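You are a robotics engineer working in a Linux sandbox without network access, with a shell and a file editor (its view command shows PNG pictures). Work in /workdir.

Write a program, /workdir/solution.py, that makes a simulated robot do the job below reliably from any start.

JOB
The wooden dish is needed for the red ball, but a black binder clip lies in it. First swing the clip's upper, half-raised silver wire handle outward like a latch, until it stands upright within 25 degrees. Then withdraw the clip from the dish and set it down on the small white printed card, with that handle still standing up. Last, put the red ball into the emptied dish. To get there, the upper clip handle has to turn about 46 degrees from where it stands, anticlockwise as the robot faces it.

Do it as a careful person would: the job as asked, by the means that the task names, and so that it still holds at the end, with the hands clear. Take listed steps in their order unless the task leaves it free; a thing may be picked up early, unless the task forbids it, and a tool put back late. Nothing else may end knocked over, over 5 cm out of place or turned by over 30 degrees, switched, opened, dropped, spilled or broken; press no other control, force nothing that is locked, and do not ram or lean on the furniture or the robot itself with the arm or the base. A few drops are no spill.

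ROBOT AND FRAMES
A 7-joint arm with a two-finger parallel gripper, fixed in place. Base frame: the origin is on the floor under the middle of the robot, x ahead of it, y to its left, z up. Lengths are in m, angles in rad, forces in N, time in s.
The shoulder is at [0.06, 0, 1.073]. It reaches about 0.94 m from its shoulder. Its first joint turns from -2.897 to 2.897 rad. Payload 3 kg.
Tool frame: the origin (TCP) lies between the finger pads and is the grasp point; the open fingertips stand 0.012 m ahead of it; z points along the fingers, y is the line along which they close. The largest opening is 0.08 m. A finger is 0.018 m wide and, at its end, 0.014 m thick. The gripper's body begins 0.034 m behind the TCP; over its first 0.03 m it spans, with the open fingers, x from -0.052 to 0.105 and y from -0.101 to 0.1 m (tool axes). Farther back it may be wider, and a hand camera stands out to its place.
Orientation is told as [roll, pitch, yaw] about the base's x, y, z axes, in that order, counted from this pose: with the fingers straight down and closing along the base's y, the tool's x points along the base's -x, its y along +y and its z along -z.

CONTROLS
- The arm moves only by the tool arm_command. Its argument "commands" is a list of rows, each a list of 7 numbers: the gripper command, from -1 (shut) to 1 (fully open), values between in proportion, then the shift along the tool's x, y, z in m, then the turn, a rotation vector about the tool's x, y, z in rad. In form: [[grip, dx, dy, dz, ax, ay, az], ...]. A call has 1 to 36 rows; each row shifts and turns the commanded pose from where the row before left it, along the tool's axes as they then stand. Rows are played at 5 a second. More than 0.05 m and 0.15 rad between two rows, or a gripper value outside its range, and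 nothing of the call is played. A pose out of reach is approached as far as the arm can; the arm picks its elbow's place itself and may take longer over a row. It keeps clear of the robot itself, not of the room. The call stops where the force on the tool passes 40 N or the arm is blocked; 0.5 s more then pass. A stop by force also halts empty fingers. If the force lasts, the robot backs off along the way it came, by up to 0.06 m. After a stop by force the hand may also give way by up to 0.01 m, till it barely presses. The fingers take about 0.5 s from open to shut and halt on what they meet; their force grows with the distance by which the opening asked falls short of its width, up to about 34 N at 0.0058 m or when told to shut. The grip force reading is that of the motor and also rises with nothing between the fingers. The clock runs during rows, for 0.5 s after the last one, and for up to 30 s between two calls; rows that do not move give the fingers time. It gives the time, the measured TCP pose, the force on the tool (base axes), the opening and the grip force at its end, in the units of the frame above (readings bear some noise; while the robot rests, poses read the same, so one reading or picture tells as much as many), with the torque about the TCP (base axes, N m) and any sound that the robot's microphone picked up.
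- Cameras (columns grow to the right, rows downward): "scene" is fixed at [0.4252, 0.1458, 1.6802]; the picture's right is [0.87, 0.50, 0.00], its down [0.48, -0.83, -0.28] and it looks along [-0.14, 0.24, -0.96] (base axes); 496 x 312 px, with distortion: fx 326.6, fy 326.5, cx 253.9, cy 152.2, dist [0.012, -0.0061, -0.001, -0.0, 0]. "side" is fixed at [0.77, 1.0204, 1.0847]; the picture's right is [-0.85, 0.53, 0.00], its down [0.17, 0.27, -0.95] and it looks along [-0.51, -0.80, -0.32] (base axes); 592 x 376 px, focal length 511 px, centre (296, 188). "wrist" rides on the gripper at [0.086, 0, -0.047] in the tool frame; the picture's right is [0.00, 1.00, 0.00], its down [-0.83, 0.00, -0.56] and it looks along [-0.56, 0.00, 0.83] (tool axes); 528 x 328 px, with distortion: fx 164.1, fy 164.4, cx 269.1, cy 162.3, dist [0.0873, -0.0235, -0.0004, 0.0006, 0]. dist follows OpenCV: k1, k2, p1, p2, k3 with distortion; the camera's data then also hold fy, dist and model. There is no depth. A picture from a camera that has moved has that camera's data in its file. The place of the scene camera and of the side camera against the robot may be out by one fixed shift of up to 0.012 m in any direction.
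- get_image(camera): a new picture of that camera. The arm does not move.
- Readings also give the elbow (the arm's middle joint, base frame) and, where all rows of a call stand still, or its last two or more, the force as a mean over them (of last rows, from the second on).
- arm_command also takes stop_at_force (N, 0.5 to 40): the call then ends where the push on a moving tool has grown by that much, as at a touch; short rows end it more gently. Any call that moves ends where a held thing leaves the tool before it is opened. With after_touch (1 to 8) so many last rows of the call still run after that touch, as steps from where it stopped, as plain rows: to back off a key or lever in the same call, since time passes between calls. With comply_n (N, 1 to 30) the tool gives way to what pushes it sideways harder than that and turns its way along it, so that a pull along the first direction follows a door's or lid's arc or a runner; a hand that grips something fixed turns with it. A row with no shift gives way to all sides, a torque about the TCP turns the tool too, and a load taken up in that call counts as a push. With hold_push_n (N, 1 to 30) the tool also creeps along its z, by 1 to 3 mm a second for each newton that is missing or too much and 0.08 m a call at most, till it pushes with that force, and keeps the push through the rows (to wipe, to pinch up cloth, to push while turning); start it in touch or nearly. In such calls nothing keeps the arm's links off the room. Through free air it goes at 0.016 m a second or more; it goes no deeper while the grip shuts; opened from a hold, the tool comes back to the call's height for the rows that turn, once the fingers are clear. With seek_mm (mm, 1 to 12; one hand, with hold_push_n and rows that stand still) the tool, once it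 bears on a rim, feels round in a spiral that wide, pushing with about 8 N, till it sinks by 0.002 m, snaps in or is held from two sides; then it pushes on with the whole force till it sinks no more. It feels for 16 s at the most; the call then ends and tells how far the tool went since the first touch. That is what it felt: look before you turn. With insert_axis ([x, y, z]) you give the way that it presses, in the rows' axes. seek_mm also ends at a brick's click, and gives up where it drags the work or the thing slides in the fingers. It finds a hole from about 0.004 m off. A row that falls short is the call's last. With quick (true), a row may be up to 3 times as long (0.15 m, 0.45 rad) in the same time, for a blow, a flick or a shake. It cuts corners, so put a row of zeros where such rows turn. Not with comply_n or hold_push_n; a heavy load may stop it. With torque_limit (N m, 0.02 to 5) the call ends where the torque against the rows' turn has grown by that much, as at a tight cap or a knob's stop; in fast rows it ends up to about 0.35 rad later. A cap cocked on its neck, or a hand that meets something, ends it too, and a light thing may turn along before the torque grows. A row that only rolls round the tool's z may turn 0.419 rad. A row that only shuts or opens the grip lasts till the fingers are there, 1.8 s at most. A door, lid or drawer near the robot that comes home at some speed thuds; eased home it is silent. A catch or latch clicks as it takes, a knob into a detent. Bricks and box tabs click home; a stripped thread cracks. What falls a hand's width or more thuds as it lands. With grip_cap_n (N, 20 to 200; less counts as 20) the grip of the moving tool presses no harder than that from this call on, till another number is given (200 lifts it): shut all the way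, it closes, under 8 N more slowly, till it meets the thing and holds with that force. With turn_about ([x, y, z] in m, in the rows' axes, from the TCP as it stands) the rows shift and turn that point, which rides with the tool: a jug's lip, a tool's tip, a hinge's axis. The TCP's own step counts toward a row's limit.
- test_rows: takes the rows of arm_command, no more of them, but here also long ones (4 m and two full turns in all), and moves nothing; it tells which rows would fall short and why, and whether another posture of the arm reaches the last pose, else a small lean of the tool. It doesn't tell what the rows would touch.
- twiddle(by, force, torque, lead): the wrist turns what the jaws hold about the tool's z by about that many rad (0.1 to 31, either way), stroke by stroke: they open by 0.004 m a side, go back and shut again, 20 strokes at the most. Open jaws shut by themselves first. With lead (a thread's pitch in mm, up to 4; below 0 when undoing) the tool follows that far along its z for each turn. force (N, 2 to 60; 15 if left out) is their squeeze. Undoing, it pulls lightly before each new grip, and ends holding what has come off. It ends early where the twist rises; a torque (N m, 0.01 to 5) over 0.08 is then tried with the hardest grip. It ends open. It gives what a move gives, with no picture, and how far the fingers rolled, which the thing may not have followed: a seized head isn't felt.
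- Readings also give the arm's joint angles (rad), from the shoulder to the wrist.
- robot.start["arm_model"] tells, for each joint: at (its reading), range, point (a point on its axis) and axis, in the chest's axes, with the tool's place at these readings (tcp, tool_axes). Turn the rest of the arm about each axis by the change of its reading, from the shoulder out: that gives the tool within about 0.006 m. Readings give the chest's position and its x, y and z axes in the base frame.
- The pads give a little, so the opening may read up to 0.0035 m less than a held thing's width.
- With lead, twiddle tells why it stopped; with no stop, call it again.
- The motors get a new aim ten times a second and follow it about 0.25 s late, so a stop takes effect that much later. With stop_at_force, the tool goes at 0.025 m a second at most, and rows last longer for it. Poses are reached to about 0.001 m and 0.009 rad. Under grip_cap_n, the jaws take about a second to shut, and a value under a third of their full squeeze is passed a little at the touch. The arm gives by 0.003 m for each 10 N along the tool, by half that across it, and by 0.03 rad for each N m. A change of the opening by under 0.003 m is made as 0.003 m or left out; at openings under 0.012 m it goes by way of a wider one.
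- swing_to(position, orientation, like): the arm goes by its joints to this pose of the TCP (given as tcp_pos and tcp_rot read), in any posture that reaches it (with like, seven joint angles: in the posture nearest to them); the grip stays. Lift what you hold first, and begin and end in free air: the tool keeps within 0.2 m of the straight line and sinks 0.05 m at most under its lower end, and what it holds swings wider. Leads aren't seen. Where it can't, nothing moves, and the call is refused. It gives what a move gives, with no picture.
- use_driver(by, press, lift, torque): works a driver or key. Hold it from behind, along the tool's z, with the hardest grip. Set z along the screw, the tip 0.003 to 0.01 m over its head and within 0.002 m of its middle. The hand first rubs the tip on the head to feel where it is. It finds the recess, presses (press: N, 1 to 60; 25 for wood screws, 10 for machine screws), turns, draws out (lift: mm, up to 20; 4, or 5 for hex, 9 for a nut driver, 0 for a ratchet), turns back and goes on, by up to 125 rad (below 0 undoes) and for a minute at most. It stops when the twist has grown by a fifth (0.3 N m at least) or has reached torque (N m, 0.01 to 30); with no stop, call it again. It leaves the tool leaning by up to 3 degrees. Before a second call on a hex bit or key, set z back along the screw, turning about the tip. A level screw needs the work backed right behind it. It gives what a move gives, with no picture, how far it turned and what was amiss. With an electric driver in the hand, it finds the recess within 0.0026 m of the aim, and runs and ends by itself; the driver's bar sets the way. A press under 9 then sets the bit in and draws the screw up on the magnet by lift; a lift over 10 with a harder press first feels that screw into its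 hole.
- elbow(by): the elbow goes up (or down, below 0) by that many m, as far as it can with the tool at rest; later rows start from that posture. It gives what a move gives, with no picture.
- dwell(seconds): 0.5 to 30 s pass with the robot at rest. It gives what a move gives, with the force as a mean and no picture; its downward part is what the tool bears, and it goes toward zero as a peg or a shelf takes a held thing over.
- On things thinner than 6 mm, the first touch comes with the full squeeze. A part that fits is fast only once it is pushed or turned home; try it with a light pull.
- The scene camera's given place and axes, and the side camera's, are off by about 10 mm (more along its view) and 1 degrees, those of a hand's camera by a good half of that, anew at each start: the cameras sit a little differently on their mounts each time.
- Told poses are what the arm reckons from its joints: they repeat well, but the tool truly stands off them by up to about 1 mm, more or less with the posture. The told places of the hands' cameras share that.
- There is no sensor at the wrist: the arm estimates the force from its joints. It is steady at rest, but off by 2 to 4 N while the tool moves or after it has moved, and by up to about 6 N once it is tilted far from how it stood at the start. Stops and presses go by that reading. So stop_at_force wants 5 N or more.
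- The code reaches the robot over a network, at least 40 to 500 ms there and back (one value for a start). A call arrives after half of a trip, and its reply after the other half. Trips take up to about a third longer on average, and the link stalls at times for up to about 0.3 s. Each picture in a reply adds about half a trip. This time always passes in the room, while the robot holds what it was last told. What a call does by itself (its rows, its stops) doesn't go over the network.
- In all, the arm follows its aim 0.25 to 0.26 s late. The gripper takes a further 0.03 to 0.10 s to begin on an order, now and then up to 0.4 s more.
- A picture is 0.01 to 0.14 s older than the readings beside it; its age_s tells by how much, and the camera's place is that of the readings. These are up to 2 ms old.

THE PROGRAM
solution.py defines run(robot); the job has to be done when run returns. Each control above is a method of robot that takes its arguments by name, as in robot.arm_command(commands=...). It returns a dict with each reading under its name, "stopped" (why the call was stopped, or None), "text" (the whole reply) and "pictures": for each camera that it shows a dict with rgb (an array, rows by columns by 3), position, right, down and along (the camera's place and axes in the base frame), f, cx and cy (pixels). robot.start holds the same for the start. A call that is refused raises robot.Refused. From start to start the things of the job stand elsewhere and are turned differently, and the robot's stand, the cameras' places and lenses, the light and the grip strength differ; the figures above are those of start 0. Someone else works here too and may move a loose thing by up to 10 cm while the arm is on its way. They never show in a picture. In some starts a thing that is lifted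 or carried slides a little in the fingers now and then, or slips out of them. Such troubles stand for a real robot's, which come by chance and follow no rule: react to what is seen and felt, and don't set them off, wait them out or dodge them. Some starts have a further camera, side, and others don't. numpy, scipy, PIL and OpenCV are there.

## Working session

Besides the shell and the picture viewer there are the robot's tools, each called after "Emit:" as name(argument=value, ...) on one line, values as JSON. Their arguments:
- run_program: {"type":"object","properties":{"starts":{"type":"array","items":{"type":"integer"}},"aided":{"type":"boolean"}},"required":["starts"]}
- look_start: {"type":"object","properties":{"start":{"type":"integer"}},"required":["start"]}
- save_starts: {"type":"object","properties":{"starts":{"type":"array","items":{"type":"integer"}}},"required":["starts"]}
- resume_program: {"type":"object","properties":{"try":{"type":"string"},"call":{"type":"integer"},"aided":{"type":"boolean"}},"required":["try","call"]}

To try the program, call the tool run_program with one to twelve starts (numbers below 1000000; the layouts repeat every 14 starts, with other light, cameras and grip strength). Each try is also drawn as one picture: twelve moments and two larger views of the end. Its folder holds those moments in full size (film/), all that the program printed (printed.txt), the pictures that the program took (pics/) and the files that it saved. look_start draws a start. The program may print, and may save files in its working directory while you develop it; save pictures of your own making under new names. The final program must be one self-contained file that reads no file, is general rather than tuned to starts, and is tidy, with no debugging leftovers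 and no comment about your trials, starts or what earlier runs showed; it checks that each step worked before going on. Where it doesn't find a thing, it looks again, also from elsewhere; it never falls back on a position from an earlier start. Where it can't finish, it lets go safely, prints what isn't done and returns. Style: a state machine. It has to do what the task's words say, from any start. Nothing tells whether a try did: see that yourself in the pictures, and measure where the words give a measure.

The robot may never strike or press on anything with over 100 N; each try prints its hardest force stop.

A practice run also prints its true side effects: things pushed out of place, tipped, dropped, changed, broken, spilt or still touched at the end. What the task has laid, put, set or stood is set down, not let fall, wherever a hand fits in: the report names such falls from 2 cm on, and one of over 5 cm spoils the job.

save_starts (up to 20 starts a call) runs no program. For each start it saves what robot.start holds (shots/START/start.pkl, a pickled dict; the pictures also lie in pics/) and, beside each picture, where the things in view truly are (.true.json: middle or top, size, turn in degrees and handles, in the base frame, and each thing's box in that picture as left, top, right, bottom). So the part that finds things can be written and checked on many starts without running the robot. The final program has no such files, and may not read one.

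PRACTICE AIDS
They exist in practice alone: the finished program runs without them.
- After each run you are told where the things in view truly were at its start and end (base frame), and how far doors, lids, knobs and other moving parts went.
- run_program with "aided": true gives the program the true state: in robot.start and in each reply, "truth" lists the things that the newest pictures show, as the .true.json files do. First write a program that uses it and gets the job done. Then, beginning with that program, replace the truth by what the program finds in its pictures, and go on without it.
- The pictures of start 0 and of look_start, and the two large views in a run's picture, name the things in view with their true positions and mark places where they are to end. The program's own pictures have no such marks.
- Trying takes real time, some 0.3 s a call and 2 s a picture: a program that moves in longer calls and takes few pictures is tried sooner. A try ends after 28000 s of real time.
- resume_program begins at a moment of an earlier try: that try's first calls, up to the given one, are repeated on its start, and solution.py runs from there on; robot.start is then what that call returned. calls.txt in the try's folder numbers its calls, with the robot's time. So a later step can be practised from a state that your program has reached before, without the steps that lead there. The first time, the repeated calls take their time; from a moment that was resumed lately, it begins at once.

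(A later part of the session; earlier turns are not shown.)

```bash
cd /workdir && cat src/10_view.py src/20_dish.py
```

```text
"""Stand the binder clip's handle up, move the clip from the dish to the card, and put the red ball into the dish."""

from collections import Counter
from itertools import chain, product

import cv2
import numpy as np
from scipy import ndimage, optimize
from scipy.spatial.transform import Rotation

rad = np.radians
UP = np.array([0.0, 0.0, 1.0])
RING = np.array([[np.cos(a), np.sin(a), 0.0] for a in np.arange(90) * np.pi / 45])

# The robot (m, rad); places on the hand are in tool axes.
SHOULDER = np.array([0.06, 0.0, 1.073])
FINGERS_DOWN = np.diag([-1.0, 1.0, -1.0])
WRIST_MIDDLE, WRIST_PLAY = rad(45), rad(158)   # the hand's yaw against its bearing from the shoulder
CAMERA_AT = np.array([0.086, 0.0, -0.0477])
CAMERA_ALONG = np.array([-0.5624, 0.0, 0.8269])
HAND_BODY = np.array([[x, y, z] for x in (-0.052, 0.105) for y in (-0.101, 0.101) for z in (-0.034, -0.064)])
HAND_SHADOW = np.array([[x, y, 0.0] for x in np.linspace(-0.05, 0.11, 9) for y in np.linspace(-0.1, 0.1, 11)
                        if x < 0.04 or abs(y) < 0.05])
FULL_OPENING = 0.08

# The things (m, rad).
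DISH_RADIUS = 0.052
RIM_TOP = np.vstack([radius * RING + [0, 0, 0.0015] for radius in (0.048, DISH_RADIUS)])   # from the outline's middle
RIM_HEIGHT = 0.0275          # of the dish's outline, over the table
DISH_FLOOR = 0.004
DISH_WALL_SLOPE = rad(8)
CLIP_HALF_WIDTH = 0.0161
CLIP_LENGTH = 0.024
CLIP_HEIGHT = 0.0133
HINGE_HEIGHT = 0.003
WIRE_BENDS = ((0.002, 0.0049), (0.0195, 0.004), (0.0346, 0.0075), (0.0384, 0.0))   # from the hinge, half width
LOOP_WIDTH = 0.016
BALL_RADIUS = 0.0167
BALL_WIDTH = 0.032           # as the fingers read it
CARD_HALF = np.array([0.036, 0.025])
CARD_PRINT = ((0.0, 0.032, 0.020, 0.08), (0.023, 0.0305, 0.018, 0.35),   # from, to, half width, darkness
              (0.017, 0.0205, 0.014, 0.12), (-0.033, -0.026, 0.005, 0.35))
CARD_NUMBER_AT = -0.0295

# The handling (m, rad, N); heights are over the table.
UPRIGHT, UPRIGHT_PLAY, SWING_EXTRA = rad(93), rad(14), rad(3)
HALF_RAISED = UPRIGHT + SWING_EXTRA - rad(46)
PINCH_DISTANCE = 0.031       # from the hinge, along the handle
PINCH_OPENING, BALL_OPENING, BALL_RELEASE = 0.034, 0.058, 0.041
GRIP_FORCE = 20
HINGE_PAST_MIDDLE = 0.007    # of the card: the clip's body and its lower handle then both lie on it
TRAVEL_HEIGHT = 0.10
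CLIP_CARRY = 0.04            # of its underside
BALL_GRASP, BALL_CARRY = 0.021, 0.063
FREE_STRIDE, CARRY_STRIDE = 0.035, 0.016   # per row


# ---------------------------------------------------------------- geometry

def turn(vector):
    return Rotation.from_rotvec(vector).as_matrix()


def heading(angle):
    return np.array([np.cos(angle), np.sin(angle), 0.0])


def azimuth(vector):
    return float(np.arctan2(vector[1], vector[0]))


def unit(vector):
    return vector / np.maximum(np.linalg.norm(vector, axis=-1, keepdims=True), 1e-12)


def level(vector):
    return np.asarray(vector) * [1.0, 1.0, 0.0]


def apart(a, b):
    """Horizontal distance."""
    return float(np.linalg.norm(level(np.asarray(a) - b)))


def wrap(angle, middle=0.0):
    return (angle - middle + np.pi) % (2 * np.pi) - np.pi + middle


def ramp(value, worst, best):
    return np.clip((value - worst) / (best - worst), 0, 1)


def corners(xs, ys, zs):
    return np.array([[x, y, z] for x in xs for y in ys for z in zs], float)


def tool_axes(reading):
    return Rotation.from_euler("xyz", reading["tcp_rot"]).as_matrix() @ FINGERS_DOWN


# ---------------------------------------------------------------- pictures

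class Mount:
    """How a camera truly sits, against the place that its pictures tell."""

    def __init__(self):
        self.error = np.zeros(6)   # shift and turn, in the camera's axes
        self.offsets = []          # told camera place minus the place that the TCP reading gives

    @property
    def offset(self):
        return level(np.mean(self.offsets, axis=0)) if self.offsets else np.zeros(3)


class View:
    """A picture with its camera model."""

    def __init__(self, picture, mount=None, reading=None):
        self.rgb = np.asarray(picture["rgb"], np.float32)[:, :, :3]
        self.told_at = np.array(picture["position"], float)
        self.told_axes = np.array([picture[k] for k in ("right", "down", "along")], float).T
        self.focal = np.array([picture["f"], picture.get("fy", picture["f"])])
        self.middle = np.array([picture["cx"], picture["cy"]])
        self.dist = np.array(picture.get("dist", np.zeros(5)), float)
        self.smooth = blur(self.rgb, 0.6)
        self.mount = mount or Mount()
        self.covered = np.zeros(self.rgb.shape[:2], np.uint8)
        self._pose_key = None
        if reading is not None:
            tcp, axes = np.array(reading["tcp_pos"]), tool_axes(reading)
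            self.mount.offsets.append(self.told_at - tcp - axes @ CAMERA_AT)
            self._cover_hand(tcp, axes, reading["finger_gap"])

    def pose(self):
        key = self.mount.error.tobytes(), len(self.mount.offsets)
        if key != self._pose_key:
            at = self.told_at - self.mount.offset + self.told_axes @ self.mount.error[:3]
            self._pose_key, self._pose = key, (at, self.told_axes @ turn(self.mount.error[3:]))
        return self._pose

    @property
    def at(self):
        return self.pose()[0]

    def project(self, points):
        """Pixels of base-frame points; far outside the picture for what lies beside or behind."""
        at, axes = self.pose()
        local = (np.asarray(points) - at) @ axes
        depth = np.maximum(local[..., 2], 1e-6)
        x, y = local[..., 0] / depth, local[..., 1] / depth
        r2 = np.minimum(x * x + y * y, 3.2)
        k1, k2, p1, p2, k3 = self.dist
        gain = 1 + r2 * (k1 + r2 * (k2 + r2 * k3))
        bent = np.stack([x * gain + 2 * p1 * x * y + p2 * (r2 + 2 * x * x),
                         y * gain + p1 * (r2 + 2 * y * y) + 2 * p2 * x * y], axis=-1)
        return np.where(r2[..., None] < 3.2, bent * self.focal + self.middle, -1e4)

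    def rays(self, pixels):
        flat = ((np.asarray(pixels, float) - self.middle) / self.focal).reshape(-1, 1, 2)
        flat = cv2.undistortPoints(flat, np.eye(3), self.dist).reshape(np.shape(pixels))
        return unit(np.concatenate([flat, np.ones_like(flat[..., :1])], axis=-1) @ self.pose()[1].T)

    def on_plane(self, pixels, height):
        rays = self.rays(pixels)
        return self.at + rays * (height - self.at[2]) / np.minimum(rays[..., 2:], -1e-3)

    def shows(self, pixels, margin=3):
        size = np.array(self.rgb.shape[1::-1])
        inside = np.all((pixels >= margin) & (pixels <= size - 1 - margin), axis=-1)
        return inside & (sample(self.covered, pixels) == 0)

    def cover(self, points):
        """Leave out the part of the picture that a thing with these corners hides."""
        pixels = self.project(points)
        pixels = pixels[pixels[:, 0] > -1e3].astype(np.int32)
        if len(pixels):
            cv2.fillConvexPoly(self.covered, cv2.convexHull(pixels), 1)

    def _cover_hand(self, tcp, axes, gap):
        self.cover(tcp + corners((-0.052, 0.05), (-0.1, 0.1), (-0.036, -0.034)) @ axes.T)
        for side in (-1, 1):
            for half, inner, outer, ends in ((0.011, 0.0, 0.016, (0.014, -0.010)), (0.012, 0.004, 0.028, (-0.006, -0.04))):
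                self.cover(tcp + corners((-half, half), (side * (gap / 2 + inner), side * (gap / 2 + outer)), ends) @ axes.T)


def sample(image, pixels):
    """Values of an image at an array of pixel places."""
    pixels = np.asarray(pixels, np.float32)
    flat = pixels.reshape(-1, 2)
    count = len(flat)
    flat = np.concatenate([flat, np.zeros((-count % 1024, 2), np.float32)]).reshape(-1, 1024, 2)
    values = cv2.remap(image, flat, None, cv2.INTER_LINEAR, borderMode=cv2.BORDER_REPLICATE)
    return values.reshape((-1,) + image.shape[2:])[:count].reshape(pixels.shape[:-1] + image.shape[2:])


def edges_near(view, pixels, normals, span, mix):
    """Where this mix of the colours rises most, within span of each pixel along its normal; and which are clear."""
    steps = np.arange(-span - 3, span + 3.01, 0.25)
    profile = sample(view.rgb, pixels[:, None] + steps[:, None] * normals[:, None]) @ mix
    slope = 4 * ndimage.gaussian_filter1d(profile, 2.5, axis=1, order=1, mode="nearest")
    peak = np.argmax(slope[:, 12:-12], axis=1) + 12
    rows = np.arange(len(pixels))
    window = peak[:, None] + np.arange(-6, 7)
    weight = np.maximum(slope[rows[:, None], window] - 0.6 * slope[rows, peak][:, None], 1e-9)
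    found = pixels + normals * ((weight * steps[window]).sum(axis=1) / weight.sum(axis=1))[:, None]
    return found, view.shows(found) & (slope[rows, peak] > 3)


class Plan:
    """A view laid flat on a level plane: a square grid round a middle point."""

    def __init__(self, view, middle, reach, cell):
        steps = np.arange(-round(reach / cell), round(reach / cell) + 1) * cell
        x, y = np.meshgrid(steps, steps)
        self.cell = cell
        self.points = np.stack([x, y, 0 * x], axis=-1) + middle
        pixels = view.project(self.points)
        self.rgb = sample(view.rgb, pixels)
        self.seen = view.shows(pixels)

    def shifted(self, image, dx, dy):
        """At each cell, the image's value (dx, dy) m from it."""
        shift = np.float32([[1, 0, -dx / self.cell], [0, 1, -dy / self.cell]])
        return cv2.warpAffine(image, shift, image.shape[1::-1], borderMode=cv2.BORDER_REPLICATE)


def blur(image, sigma):
    return cv2.GaussianBlur(image, (0, 0), sigma)


def woodiness(rgb):
    return (rgb[..., 0] - rgb[..., 2]) / (rgb[..., 0] + rgb[..., 2] + 12)


# ---------------------------------------------------------------- the dish

def spot_dish(view, middle, reach):
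    """The best wooden disc of the dish's size with its rim at the height of middle: (score, place)."""
    plan = Plan(view, middle, reach, 0.004)
    wood = blur(np.clip(woodiness(plan.rgb), -0.1, 0.45), 0.6)
    seen = plan.seen.astype(np.float32)
    score = np.zeros_like(wood)
    angles = np.arange(20) * np.pi / 10
    for angle in angles:
        def ring(image, radius):
            return plan.shifted(image, *(radius * heading(angle)[:2]))
        inside = np.minimum(ring(wood, DISH_RADIUS - 0.005), ring(wood, DISH_RADIUS - 0.013) + 0.1)
        outside = np.maximum(ring(wood, DISH_RADIUS + 0.006), ring(wood, DISH_RADIUS + 0.022) - 0.1)
        score += np.clip((inside - outside) / 0.35, -0.3, 1) * ring(seen, DISH_RADIUS + 0.006) / len(angles)
    best = np.unravel_index(np.argmax(score), score.shape)
    return float(score[best]), plan.points[best]


def rim_edge(view, rim, span):
    """Pixels on the dish's outline, sought within span pixels of where this rim would show."""
    points = rim + DISH_RADIUS * RING
    pixels = view.project(points)
    along = unit(np.roll(pixels, -1, axis=0) - np.roll(pixels, 1, axis=0))
    normals = along[:, ::-1] * [1, -1]
    normals *= np.sign(np.sum(normals * (view.project(points + 0.002 * RING) - pixels), axis=1))[:, None]
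    wood = np.median(sample(view.rgb, view.project(rim + 0.8 * DISH_RADIUS * RING)), axis=0)
    found, clear = edges_near(view, pixels, normals, span, [-wood[2] / max(wood[0], 1.0), 0, 1])
    wall = RING * np.cos(DISH_WALL_SLOPE) - UP * np.sin(DISH_WALL_SLOPE)
    is_outline = np.sum(wall * unit(view.at - points), axis=1) < -0.03
    return found[is_outline & clear]


def rim_misfit(view, pixels, rim):
    """How many pixels each of these lies outside the rim's outline."""
    out = unit(view.on_plane(pixels, rim[2]) - rim)
    nearest = view.project(rim + DISH_RADIUS * out)
    along = unit(view.project(rim + DISH_RADIUS * (out + 0.01 * np.cross(UP, out))) - nearest)
    gap = pixels - nearest
    return gap[:, 1] * along[:, 0] - gap[:, 0] * along[:, 1]


def fit_rim(views, guess, free="place"):
    """The middle of the rim that fits the outline in all views, or None.

    With free="height" its height is fitted too, and with free="mount" also how the camera sits."""
    spots = [spot_dish(view, guess, 0.14) for view in views]
    if min(score for score, _ in spots) < 0.4:
        return None
    rims, mount = [rim for _, rim in spots], views[0].mount
    first_error = mount.error
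    values = np.r_[np.mean(rims, axis=0), first_error]
    scale = 0.003 * np.eye(9)[:{"place": 2, "height": 3, "mount": 9}[free]]

    def misfits(trial):
        mount.error = trial[3:]
        return [rim_misfit(view, pixels, trial[:3]) for view, pixels in zip(views, edges)]

    def residuals(change):
        trial = values + change @ scale
        return np.concatenate([np.concatenate(misfits(trial)) / 0.5, trial[3:6] / 0.006, trial[6:] / 0.01])

    for span in (12, 4, 2):
        edges = [rim_edge(view, rim, span) for view, rim in zip(views, rims)]
        if min(map(len, edges)) < 15:
            break
        change = optimize.least_squares(residuals, np.zeros(len(scale)), loss="soft_l1", xtol=1e-4, ftol=1e-5).x
        values = values + change @ scale
        rims = [values[:3]] * len(views)
    else:
        if max(np.median(abs(misfit)) for misfit in misfits(values)) < 0.8:
            return values[:3]
    mount.error = first_error
    return None
```

```bash
cd /workdir && cat src/30_clip.py
```

```text
# ---------------------------------------------------------------- the clip

CLIP_SECTION = np.array([[0.001, 0, 0.0012], [-CLIP_LENGTH, 0, CLIP_HEIGHT], [-CLIP_LENGTH, 0, 0]]) - HINGE_HEIGHT * UP
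CLIP_BODY = np.array([corner + [0, side * CLIP_HALF_WIDTH, 0] for side in (-1, 1) for corner in CLIP_SECTION])
CLIP_MIDDLE = CLIP_BODY.mean(axis=0)


class Clip:
    """The clip's hinge, its yaw, roll and pitch, and the angle between its handles.

    In its own axes, x runs along the lower handle and y along the hinge."""

    def __init__(self, values, support=None):
        self.values = np.array(values, float)
        self.hinge = self.values[:3]
        self.yaw, self.roll, self.pitch, self.handle = self.values[3:]
        self.axes = Rotation.from_euler("ZXY", self.values[3:6]).as_matrix()
        self.tilt = np.arccos(min(self.axes[2, 2], 1.0))
        self.body = self.hinge + CLIP_BODY @ self.axes.T
        self.middle = self.body.mean(axis=0)
        self.support = support

    @property
    def is_sure(self):
        return self.support["body"] > 0.26 and self.support["lower"] > 0.27

    @property
    def is_flat(self):
        return self.tilt < rad(9)

    @property
    def merit(self):
        return sum(self.support.values())

    @property
    def lowest(self):
        tips = [self.hinge + WIRE_BENDS[-1][0] * self.axes[:, 0], self.on_handle(WIRE_BENDS[-1][0])]
        return min(point[2] for point in (*self.body, *tips))

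    def on_handle(self, distance):
        return self.hinge + self.axes @ [distance * np.cos(self.handle), 0, distance * np.sin(self.handle)]

    def hand_for(self, hand, hinge, yaw):
        """Where the hand that holds it has to go for it to lie level, with this yaw and its hinge there."""
        rotation = turn(yaw * UP) @ self.axes.T
        return Pose(hinge + rotation @ (hand.at - self.hinge), rotation @ hand.axes)

    def carried(self, before, after):
        """Where it is once the hand that holds it has gone from one pose to the other."""
        rotation = after.axes @ before.axes.T
        angles = Rotation.from_matrix(rotation @ self.axes).as_euler("ZXY")
        return Clip([*(after.at + rotation @ (self.hinge - before.at)), *angles, self.handle])


def strokes(lines, spacing=0.0026):
    """Points along straight lines, each with its line's direction and the vectors that come with that line."""
    rows = []
    for start, end, *vectors in lines:
        run = np.subtract(end, start)
        count = max(3, round(np.linalg.norm(run) / spacing))
        rows += [(start + run * (i + 0.5) / count, unit(run), *vectors) for i in range(count)]
    return np.array(rows, float).transpose(1, 0, 2)


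def body_edges():
    """The body's edges, each with the normals of the face to its left and of the face to its right."""
    normals = {}
    for face in ((0, 1, 2), (5, 4, 3), (0, 3, 4, 1), (1, 4, 5, 2), (2, 5, 3, 0)):
        a, b, c = CLIP_BODY[list(face[:3])]
        for edge in zip(face, np.roll(face, -1)):
            normals[edge] = unit(np.cross(b - a, c - b))
    return strokes([(CLIP_BODY[i], CLIP_BODY[j], normals[i, j], normals[j, i]) for i, j in normals if i < j])


def wire_lines(height):
    return strokes([((a[0], side * a[1], height), (b[0], side * b[1], height))
                    for side in (-1, 1) for a, b in zip(WIRE_BENDS, WIRE_BENDS[1:])])


CLIP_PARTS = {"body": body_edges(), "lower": wire_lines(0.001 - HINGE_HEIGHT), "upper": wire_lines(0.0)}


def clip_support(views, poses, part, slack=0.0, thinning=1):
    """For each row of poses, from 0 to 1: how clearly the views show the body's outline, or one of the wires."""
    angles = poses[:, 3:6] - poses[:, 6:] * [0, 0, part == "upper"]
    axes = Rotation.from_euler("ZXY", angles).as_matrix().transpose(0, 2, 1)
    points, directions, *normals = (rows[::thinning] @ axes for rows in CLIP_PARTS[part])
    points = points + poses[:, None, :3]
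    total, count = 0.0, 1e-3
    for view in views:
        pixels = view.project(points)
        along = unit(view.project(points + 0.001 * directions) - pixels)
        across = ((1.2 if part == "body" else 1.7) + slack) * along[..., ::-1] * [1, -1]
        left, right = sample(view.smooth, pixels + across), sample(view.smooth, pixels - across)
        contrast = np.linalg.norm(left - right, axis=-1) / 2
        if part == "body":
            left_shows, right_shows = (np.sum(normal * (view.at - points), axis=-1) > 0 for normal in normals)
            counts = left_shows != right_shows
            contrast *= np.where((left[..., 0] < right[..., 0]) == left_shows, 1, 0.2)
        else:
            ridge = np.linalg.norm(sample(view.smooth, pixels) - (left + right) / 2, axis=-1)
            contrast, counts = 2 * np.maximum(ridge - 0.8 * contrast, 0), np.ones(contrast.shape)
        total = total + np.sum(np.where(view.shows(pixels), contrast / (contrast + 16), 0.1) * counts, axis=1)
        count = count + np.sum(counts, axis=1)
    return total / count


def climb(merit, start, spread, rounds=9, tries=80):
    """The values near start with the highest merit, by a random search that narrows: (values, merit)."""
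    random = np.random.default_rng(0)
    values = np.array(start, float)
    spread = np.diag(spread) if np.ndim(spread) == 1 else np.array(spread)
    for size in np.geomspace(1.0, 0.08, rounds):
        steps = size * random.normal(size=(tries, len(spread))) * (random.random((tries, len(spread))) < 0.6)
        trials = np.vstack([values, values + steps @ spread])
        merits = merit(trials)
        values = trials[np.argmax(merits)]
    return values, float(np.max(merits))


def refine_clip(views, clip, spread):
    """Fit the whole clip near a guess."""
    def merit(poses):
        return sum(clip_support(views, poses, part) for part in CLIP_PARTS)
    values = climb(merit, clip.values, spread)[0]
    return Clip(values, {part: float(clip_support(views, values[None], part)[0]) for part in CLIP_PARTS})


def with_best_handle(views, values, expected):
    """The clip with its upper handle where the wire shows best; the expected angle wins a near tie."""
    poses = np.tile(values, (140, 1))
    poses[:, 6] = rad(np.linspace(14, 152, 140))
    favour = 1 + 0.3 * ramp(abs(poses[:, 6] - expected), rad(20), rad(10))
    return Clip(poses[np.argmax(favour * clip_support(views, poses, "upper"))])


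def best_climb(poses, rough_merit, merit, spread, count):
    """Climb from so many unlike poses that promise most, and return the best values reached."""
    rough = np.concatenate([rough_merit(chunk) for chunk in np.array_split(poses, len(poses) // 4000 + 1)])
    turns = Rotation.from_euler("ZXY", poses[:, 3:6]).as_quat()
    fits = []
    for _ in range(count):
        best = np.argmax(rough)
        fits.append(climb(merit, poses[best], spread, rounds=6))
        near = np.linalg.norm(poses[:, :3] - poses[best, :3], axis=1) < 0.006
        rough[near & (abs(turns @ turns[best]) > np.cos(0.2))] = -1
    return max(fits, key=lambda fit: fit[1])[0]


def dark_places(views, middle, reach):
    """Places within reach of middle that are dark enough, in some view, for the clip's body to lie there."""
    plans = [Plan(view, middle + 0.007 * UP, reach, 0.003) for view in views]
    shade = np.min([blur(plan.rgb[..., 0], 1) / (np.percentile(plan.rgb[..., 0], 85) + 1) for plan in plans], axis=0)
    places = plans[0].points - 0.007 * UP
    inside = np.linalg.norm(places - middle, axis=-1) <= reach
    return places[inside][np.argsort(shade[inside])[:900]]


def find_clip(views, middle, reach, handle):
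    """The best fit of a clip that lies flat on the level of middle, with its body within reach of it."""
    def merit(trials):
        return 2 * clip_support(views, trials, "body", 0.4, 2) + clip_support(views, trials, "lower", 0.4, 2)
    poses = np.array([[*(place + HINGE_HEIGHT * UP + CLIP_LENGTH / 2 * heading(yaw)), yaw, 0, 0, handle]
                      for place in dark_places(views, middle, reach) for yaw in rad(np.arange(-180, 180, 12))])
    values = best_climb(poses, lambda trials: clip_support(views, trials, "body", 1.5, 4), merit,
                        [0.002, 0.002, 0.001, 0.1, 0, 0, 0], 12)
    return refine_clip(views, with_best_handle(views, values, handle), [0.0007, 0.0007, 0.0007, 0.03, 0, 0, 0.04])


def find_tumbled_clip(views, middle, handle):
    """The best fit of a clip in any attitude that touches the level of middle, with its body close to there."""
    def merit(trials, slack=0.6, thinning=2):
        return sum(weight * clip_support(views, trials, part, slack, thinning)
                   for part, weight in (("body", 2), ("lower", 1), ("upper", 1)))
    attitudes = Rotation.from_quat(np.random.default_rng(0).normal(size=(4000, 4))).as_euler("ZXY")
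    clips = [Clip([0, 0, 0, *angles, handle]) for angles in attitudes]
    resting = np.array([[*(middle - level(clip.middle) - clip.lowest * UP), *clip.values[3:]] for clip in clips])
    steps = np.linspace(-0.012, 0.012, 7)
    poses = np.vstack([resting + [x, y, 0, 0, 0, 0, 0] for x in steps for y in steps if np.hypot(x, y) < 0.014])
    values = best_climb(poses, lambda trials: clip_support(views, trials, "body", 1.5, 3), merit,
                        [0.002, 0.002, 0.002, 0.1, 0.1, 0.1, 0], 60)
    return refine_clip(views, with_best_handle(views, values, handle), [0.001, 0.001, 0.001, 0.04, 0.04, 0.04, 0.04])


def held_clip(view, clip):
    """Fit the clip that hangs in the fingers: it may have slid along, tipped or twisted since this guess."""
    along, side, up = clip.axes.T
    shifts = (0.003 * along, 0.003 * up, 0.001 * side, 0.004 * unit(view.at - clip.hinge))
    spread = np.array([*([*shift, 0, 0, 0, 0] for shift in shifts), [0, 0, 0, 0.06, 0, 0, 0],
                       [*(-0.1 * PINCH_DISTANCE * along), 0, 0, 0.1, 0]])
    rough = climb(lambda poses: clip_support([view], poses, "body", 1.5, 2), clip.values, 1.5 * spread, 6, 200)[0]
    fits = [refine_clip([view], Clip(guess), 0.5 * spread) for guess in (clip.values, rough)]
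    return max(fits, key=lambda fit: 2 * fit.support["body"] + fit.support["lower"])
```

```bash
cd /workdir && cat src/40_card.py src/50_ball.py src/60_arm.py
```

```text
# ---------------------------------------------------------------- the card

class Card:
    """The card's middle and the way its printed heading lies from there."""

    def __init__(self, middle, yaw):
        self.middle, self.yaw = middle, yaw

    def margin(self, points):
        """How far inside the card's edges the outermost of these points lies."""
        local = (np.atleast_2d(points) - self.middle) @ turn(self.yaw * UP)
        return float(np.min(CARD_HALF - abs(local[:, :2])))


def print_match(ink, seen, cell, yaw):
    """At each cell, the correlation of the ink in sight round it with the print of a card that lay there."""
    steps = np.arange(-round(0.05 / cell), round(0.05 / cell) + 1) * cell
    x, y = np.meshgrid(steps, steps)
    along, across = x * np.cos(yaw) + y * np.sin(yaw), y * np.cos(yaw) - x * np.sin(yaw)

    def patch(start, end, half):
        inside = np.minimum(np.minimum(along - start, end - along), half - abs(across))
        return ramp(inside, -0.003, 0.003).astype(np.float32)
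    area = patch(-CARD_HALF[0] - 0.004, CARD_HALF[0] + 0.004, CARD_HALF[1] + 0.004)
    area /= area.sum()
    pattern = sum(darkness * patch(*where) for *where, darkness in CARD_PRINT)
    share = np.maximum(cv2.filter2D(seen, -1, area), 0.05)

    def mean(ink_power, pattern_power):
        return cv2.filter2D(seen * ink ** ink_power, -1, area * pattern ** pattern_power) / share
    ink_mean, pattern_mean = mean(1, 0), mean(0, 1)
    spreads = (abs(mean(2, 0) - ink_mean ** 2) + 0.0002) * (abs(mean(0, 2) - pattern_mean ** 2) + 0.0002)
    return np.maximum(mean(1, 1) - ink_mean * pattern_mean, 0) / np.sqrt(spreads) * ramp(share, 0.1, 0.7)


def outline_match(plan, pale, seen, yaw):
    """At each cell, how much of a card's outline in sight round it is paler inside than outside."""
    round_it = [(x * CARD_HALF[0], y * CARD_HALF[1], 0) for x, y in ((1, -1), (1, 1), (-1, 1), (-1, -1), (1, -1))]
    sides = [(a, b, np.cross(unit(np.subtract(b, a)), UP)) for a, b in zip(round_it, round_it[1:])]
    points, _, normals = strokes(sides, 0.012) @ turn(yaw * UP).T
    rises, shown = [], []
    for point, normal in zip(points, normals):
        inside, outside = (plan.shifted(pale, *(point + way * normal)[:2]) for way in (-0.004, 0.004))
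        shown.append(plan.shifted(seen, *point[:2]))
        rises.append(ramp(inside - outside, 0.0, 0.03) * shown[-1])
    return np.mean(rises, axis=0) / np.maximum(np.mean(shown, axis=0), 0.6)


def spot_card(view, middle, reach, yaws=rad(np.arange(0, 180, 10))):
    """The best match of the white printed card on the level of middle: (score, card)."""
    plan = Plan(view, middle, reach + 0.06, 0.003)
    rgb = blur(plan.rgb, 0.5) + 8
    paper = cv2.morphologyEx(rgb, cv2.MORPH_CLOSE, np.ones((5, 5), np.uint8))
    seen = cv2.erode(plan.seen.astype(np.float32), np.ones((3, 3), np.uint8))
    ink = np.minimum(1 - rgb.sum(axis=-1) / paper.sum(axis=-1), 0.4)
    logs = np.log(paper)
    colour = np.ptp(logs, axis=-1)
    pale = logs[..., 0] - 0.8 * logs[..., 1] - 2 * np.maximum(colour - 0.4, 0)
    white = ramp(blur(colour * seen, 4) / (blur(seen, 4) + 1e-3), 0.6, 0.4)
    white *= np.linalg.norm(plan.points - middle, axis=-1) < reach + 0.002
    inked = np.where(seen > 0, np.maximum(ramp(ink, -0.06, 0.1), 0.5), 0.85).astype(np.float32)
    best = (-1.0, None)
    for yaw in yaws:
        outline = white * (0.4 + 0.6 * outline_match(plan, pale, seen, yaw))
        for way in (yaw, yaw - np.pi):
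            number = plan.shifted(inked, *(CARD_NUMBER_AT * heading(way))[:2])
            score = outline * number * print_match(ink, seen, plan.cell, way)
            index = np.unravel_index(np.argmax(score), score.shape)
            if score[index] > best[0]:
                best = float(score[index]), Card(plan.points[index], way)
    return best


def clutter(views, card, points):
    """The share of these points that hang over something else than the bare table round the card."""
    shares = []
    for view in views:
        bare = np.median(sample(view.smooth, view.project(card.middle + 0.05 * RING)), axis=0)
        pixels = view.project(level(points) + card.middle[2] * UP)
        colours = sample(view.smooth, pixels)
        other = (abs(woodiness(colours) - woodiness(bare)) > 0.15) | (colours.sum(axis=-1) < 0.4 * bare.sum())
        shares.append(np.mean(other & view.shows(pixels)))
    return float(np.mean(shares)) if shares else 0.0


# ---------------------------------------------------------------- the ball

def red_patches(view):
    """The convex outline of each red patch, and the share of it that is red."""
    red, green, blue = np.moveaxis(view.smooth, -1, 0)
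    redness = cv2.resize((red - green) / (red + green + 10) * (red > blue), None, fx=3, fy=3)
    disc = cv2.getStructuringElement(cv2.MORPH_ELLIPSE, (9, 9))
    for least in (0.42, 0.55):
        mask = cv2.morphologyEx((redness > least).astype(np.uint8), cv2.MORPH_OPEN, disc)
        for contour in cv2.findContours(mask, cv2.RETR_EXTERNAL, cv2.CHAIN_APPROX_NONE)[0]:
            if len(contour) >= 30:
                hull = cv2.convexHull(contour)
                ring = np.vstack([hull[:, 0], hull[:1, 0]])
                run = np.r_[0, np.cumsum(np.linalg.norm(np.diff(ring, axis=0), axis=1))]
                even = np.linspace(0, run[-1], 48, endpoint=False)
                outline = np.stack([np.interp(even, run, ring[:, k]) for k in (0, 1)], axis=1)
                yield (outline - 1) / 3, cv2.contourArea(contour) / cv2.contourArea(hull)


def spot_balls(view, table):
    """Round red things of the ball's size that lie on or just over the table, best first: (score, place)."""
    found = []
    for outline, filled in red_patches(view):
        shown = view.shows(outline, 1)
        if np.mean(shown) < 0.55:
            continue
        rays = view.rays(outline[shown])
        ray = unit(np.linalg.lstsq(rays, np.ones(len(rays)), rcond=None)[0])
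        angles = np.arccos(np.minimum(rays @ ray, 1))
        distance = (table + BALL_RADIUS + 0.003 - view.at[2]) / min(ray[2], -1e-3)
        size = np.sin(np.mean(angles) + 0.7 / view.focal[0]) * distance / BALL_RADIUS
        score = (ramp(np.std(angles) / np.mean(angles), 0.15, 0.03) * ramp(abs(np.log(size)), 0.35, 0.08)
                 * ramp(filled, 0.65, 0.9))
        if score > 0.1:
            found.append((float(score), view.at + distance * ray))
    return sorted(found, key=lambda ball: -ball[0])


# ---------------------------------------------------------------- the arm

class Trouble(Exception):
    """A step did not work out; the message says how."""


def bearing(point):
    """The direction from the shoulder to a point."""
    return azimuth(point - SHOULDER)


def lean_toward(direction, angle):
    """The rotation vector that tips the wrist toward a level direction."""
    return np.cross(UP, heading(direction)) * angle


def wrist_allows(yaw, point):
    return abs(wrap(yaw - bearing(point) - WRIST_MIDDLE)) < WRIST_PLAY


class Pose:
    """A place of the TCP with the tool's axes. At yaw 0 the hand's camera is on the -x side."""

    def __init__(self, at, axes):
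        self.at, self.axes = np.array(at, float), axes

    @classmethod
    def of(cls, at, yaw, lean=(0, 0, 0)):
        return cls(at, turn(lean) @ turn(yaw * UP) @ FINGERS_DOWN)

    @property
    def lean(self):
        back = -self.axes[:, 2]
        return unit(np.cross(UP, back)) * np.arccos(min(back[2], 1.0))

    @property
    def yaw(self):
        """Counted so that it runs without a jump over the whole play of the wrist."""
        return wrap(azimuth(turn(-self.lean) @ -self.axes[:, 0]), bearing(self.at) + WRIST_MIDDLE)

    def shifted(self, by):
        return Pose(self.at + by, self.axes)

    def at_height(self, height):
        return Pose([*self.at[:2], height], self.axes)

    def backed(self, distance):
        return self.shifted(-distance * self.axes[:, 2])

    def turned(self, vector, about):
        return Pose(about + turn(vector) @ (self.at - about), turn(vector) @ self.axes)

    def points(self, local):
        return self.at + local @ self.axes.T

    def steps_to(self, goal, stride, angle):
        yaws, leans = (self.yaw, goal.yaw), (self.lean, goal.lean)
        turning = abs(yaws[1] - yaws[0]) + np.linalg.norm(leans[1] - leans[0])
        count = int(max(np.linalg.norm(goal.at - self.at) / stride, turning / angle)) + 1
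        return [Pose.of(*(a + (b - a) * (i + 1) / count for a, b in ((self.at, goal.at), yaws, leans)))
                for i in range(count)]


class Arm:
    """Moves the hand through base-frame poses, and checks that it got there."""

    def __init__(self, robot):
        self.robot = robot
        self.reading = robot.start
        self.grip = 1.0

    @property
    def pose(self):
        return Pose(self.reading["tcp_pos"], tool_axes(self.reading))

    @property
    def gap(self):
        return self.reading["finger_gap"]

    def _steps(self, poses, stride, angle):
        return [step for a, b in zip([self.pose, *poses], poses) for step in a.steps_to(b, stride, angle)]

    def _rows(self, steps):
        return [[self.grip, *(a.axes.T @ (b.at - a.at)).tolist(),
                 *Rotation.from_matrix(a.axes.T @ b.axes).as_rotvec().tolist()]
                for a, b in zip([self.pose, *steps], steps)]

    def _play(self, rows, **options):
        self.reading = self.robot.arm_command(commands=rows, **options)
        return self.reading["stopped"]

    def reaches(self, poses):
        """Whether the arm gets through these poses, with a little to spare."""
        if not all(wrist_allows(pose.yaw, pose.at) for pose in poses):
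            return False
        farther = [pose.shifted(0.005 * unit(pose.at - SHOULDER)) for pose in poses]
        return "would fall short" not in self.robot.test_rows(commands=self._rows(self._steps(farther, 0.3, 0.8)))

    def feel_to(self, *poses, stride=FREE_STRIDE, force=None):
        """Go through the poses until something ends the move; return why it ended early, if it did."""
        steps = self._steps(poses, stride, 0.12)
        steps.append(steps[-1])
        options = {"stop_at_force": force} if force else {}
        for first in range(0, len(steps), 36):
            stopped = self._play(self._rows(steps[first:first + 36]), **options)
            if stopped:
                return stopped
        return None

    def move(self, *poses, stride=FREE_STRIDE, force=None):
        stopped = self.feel_to(*poses, stride=stride, force=force)
        if stopped:
            raise Trouble(f"a move was stopped: {stopped}")
        miss = np.linalg.norm(self.pose.at - poses[-1].at)
        if miss > 0.004 or Rotation.from_matrix(self.pose.axes.T @ poses[-1].axes).magnitude() > 0.06:
            raise Trouble(f"a move fell short by {miss:.3f} m")

    def open_to(self, opening):
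        self.grip = min(2 * opening / FULL_OPENING - 1, 1.0)
        if abs(self.gap - opening) > 0.002:
            self._play([[self.grip, 0, 0, 0, 0, 0, 0]])

    def shut_on(self, width, name):
        self.grip = -1.0
        self._play([[self.grip, 0, 0, 0, 0, 0, 0]], grip_cap_n=GRIP_FORCE)
        if abs(self.gap - width) > 0.005:
            raise Trouble(f"the fingers shut to {self.gap:.3f} m, so they do not hold {name}")

    def wait(self, seconds):
        self.reading = self.robot.dwell(seconds=seconds)
```

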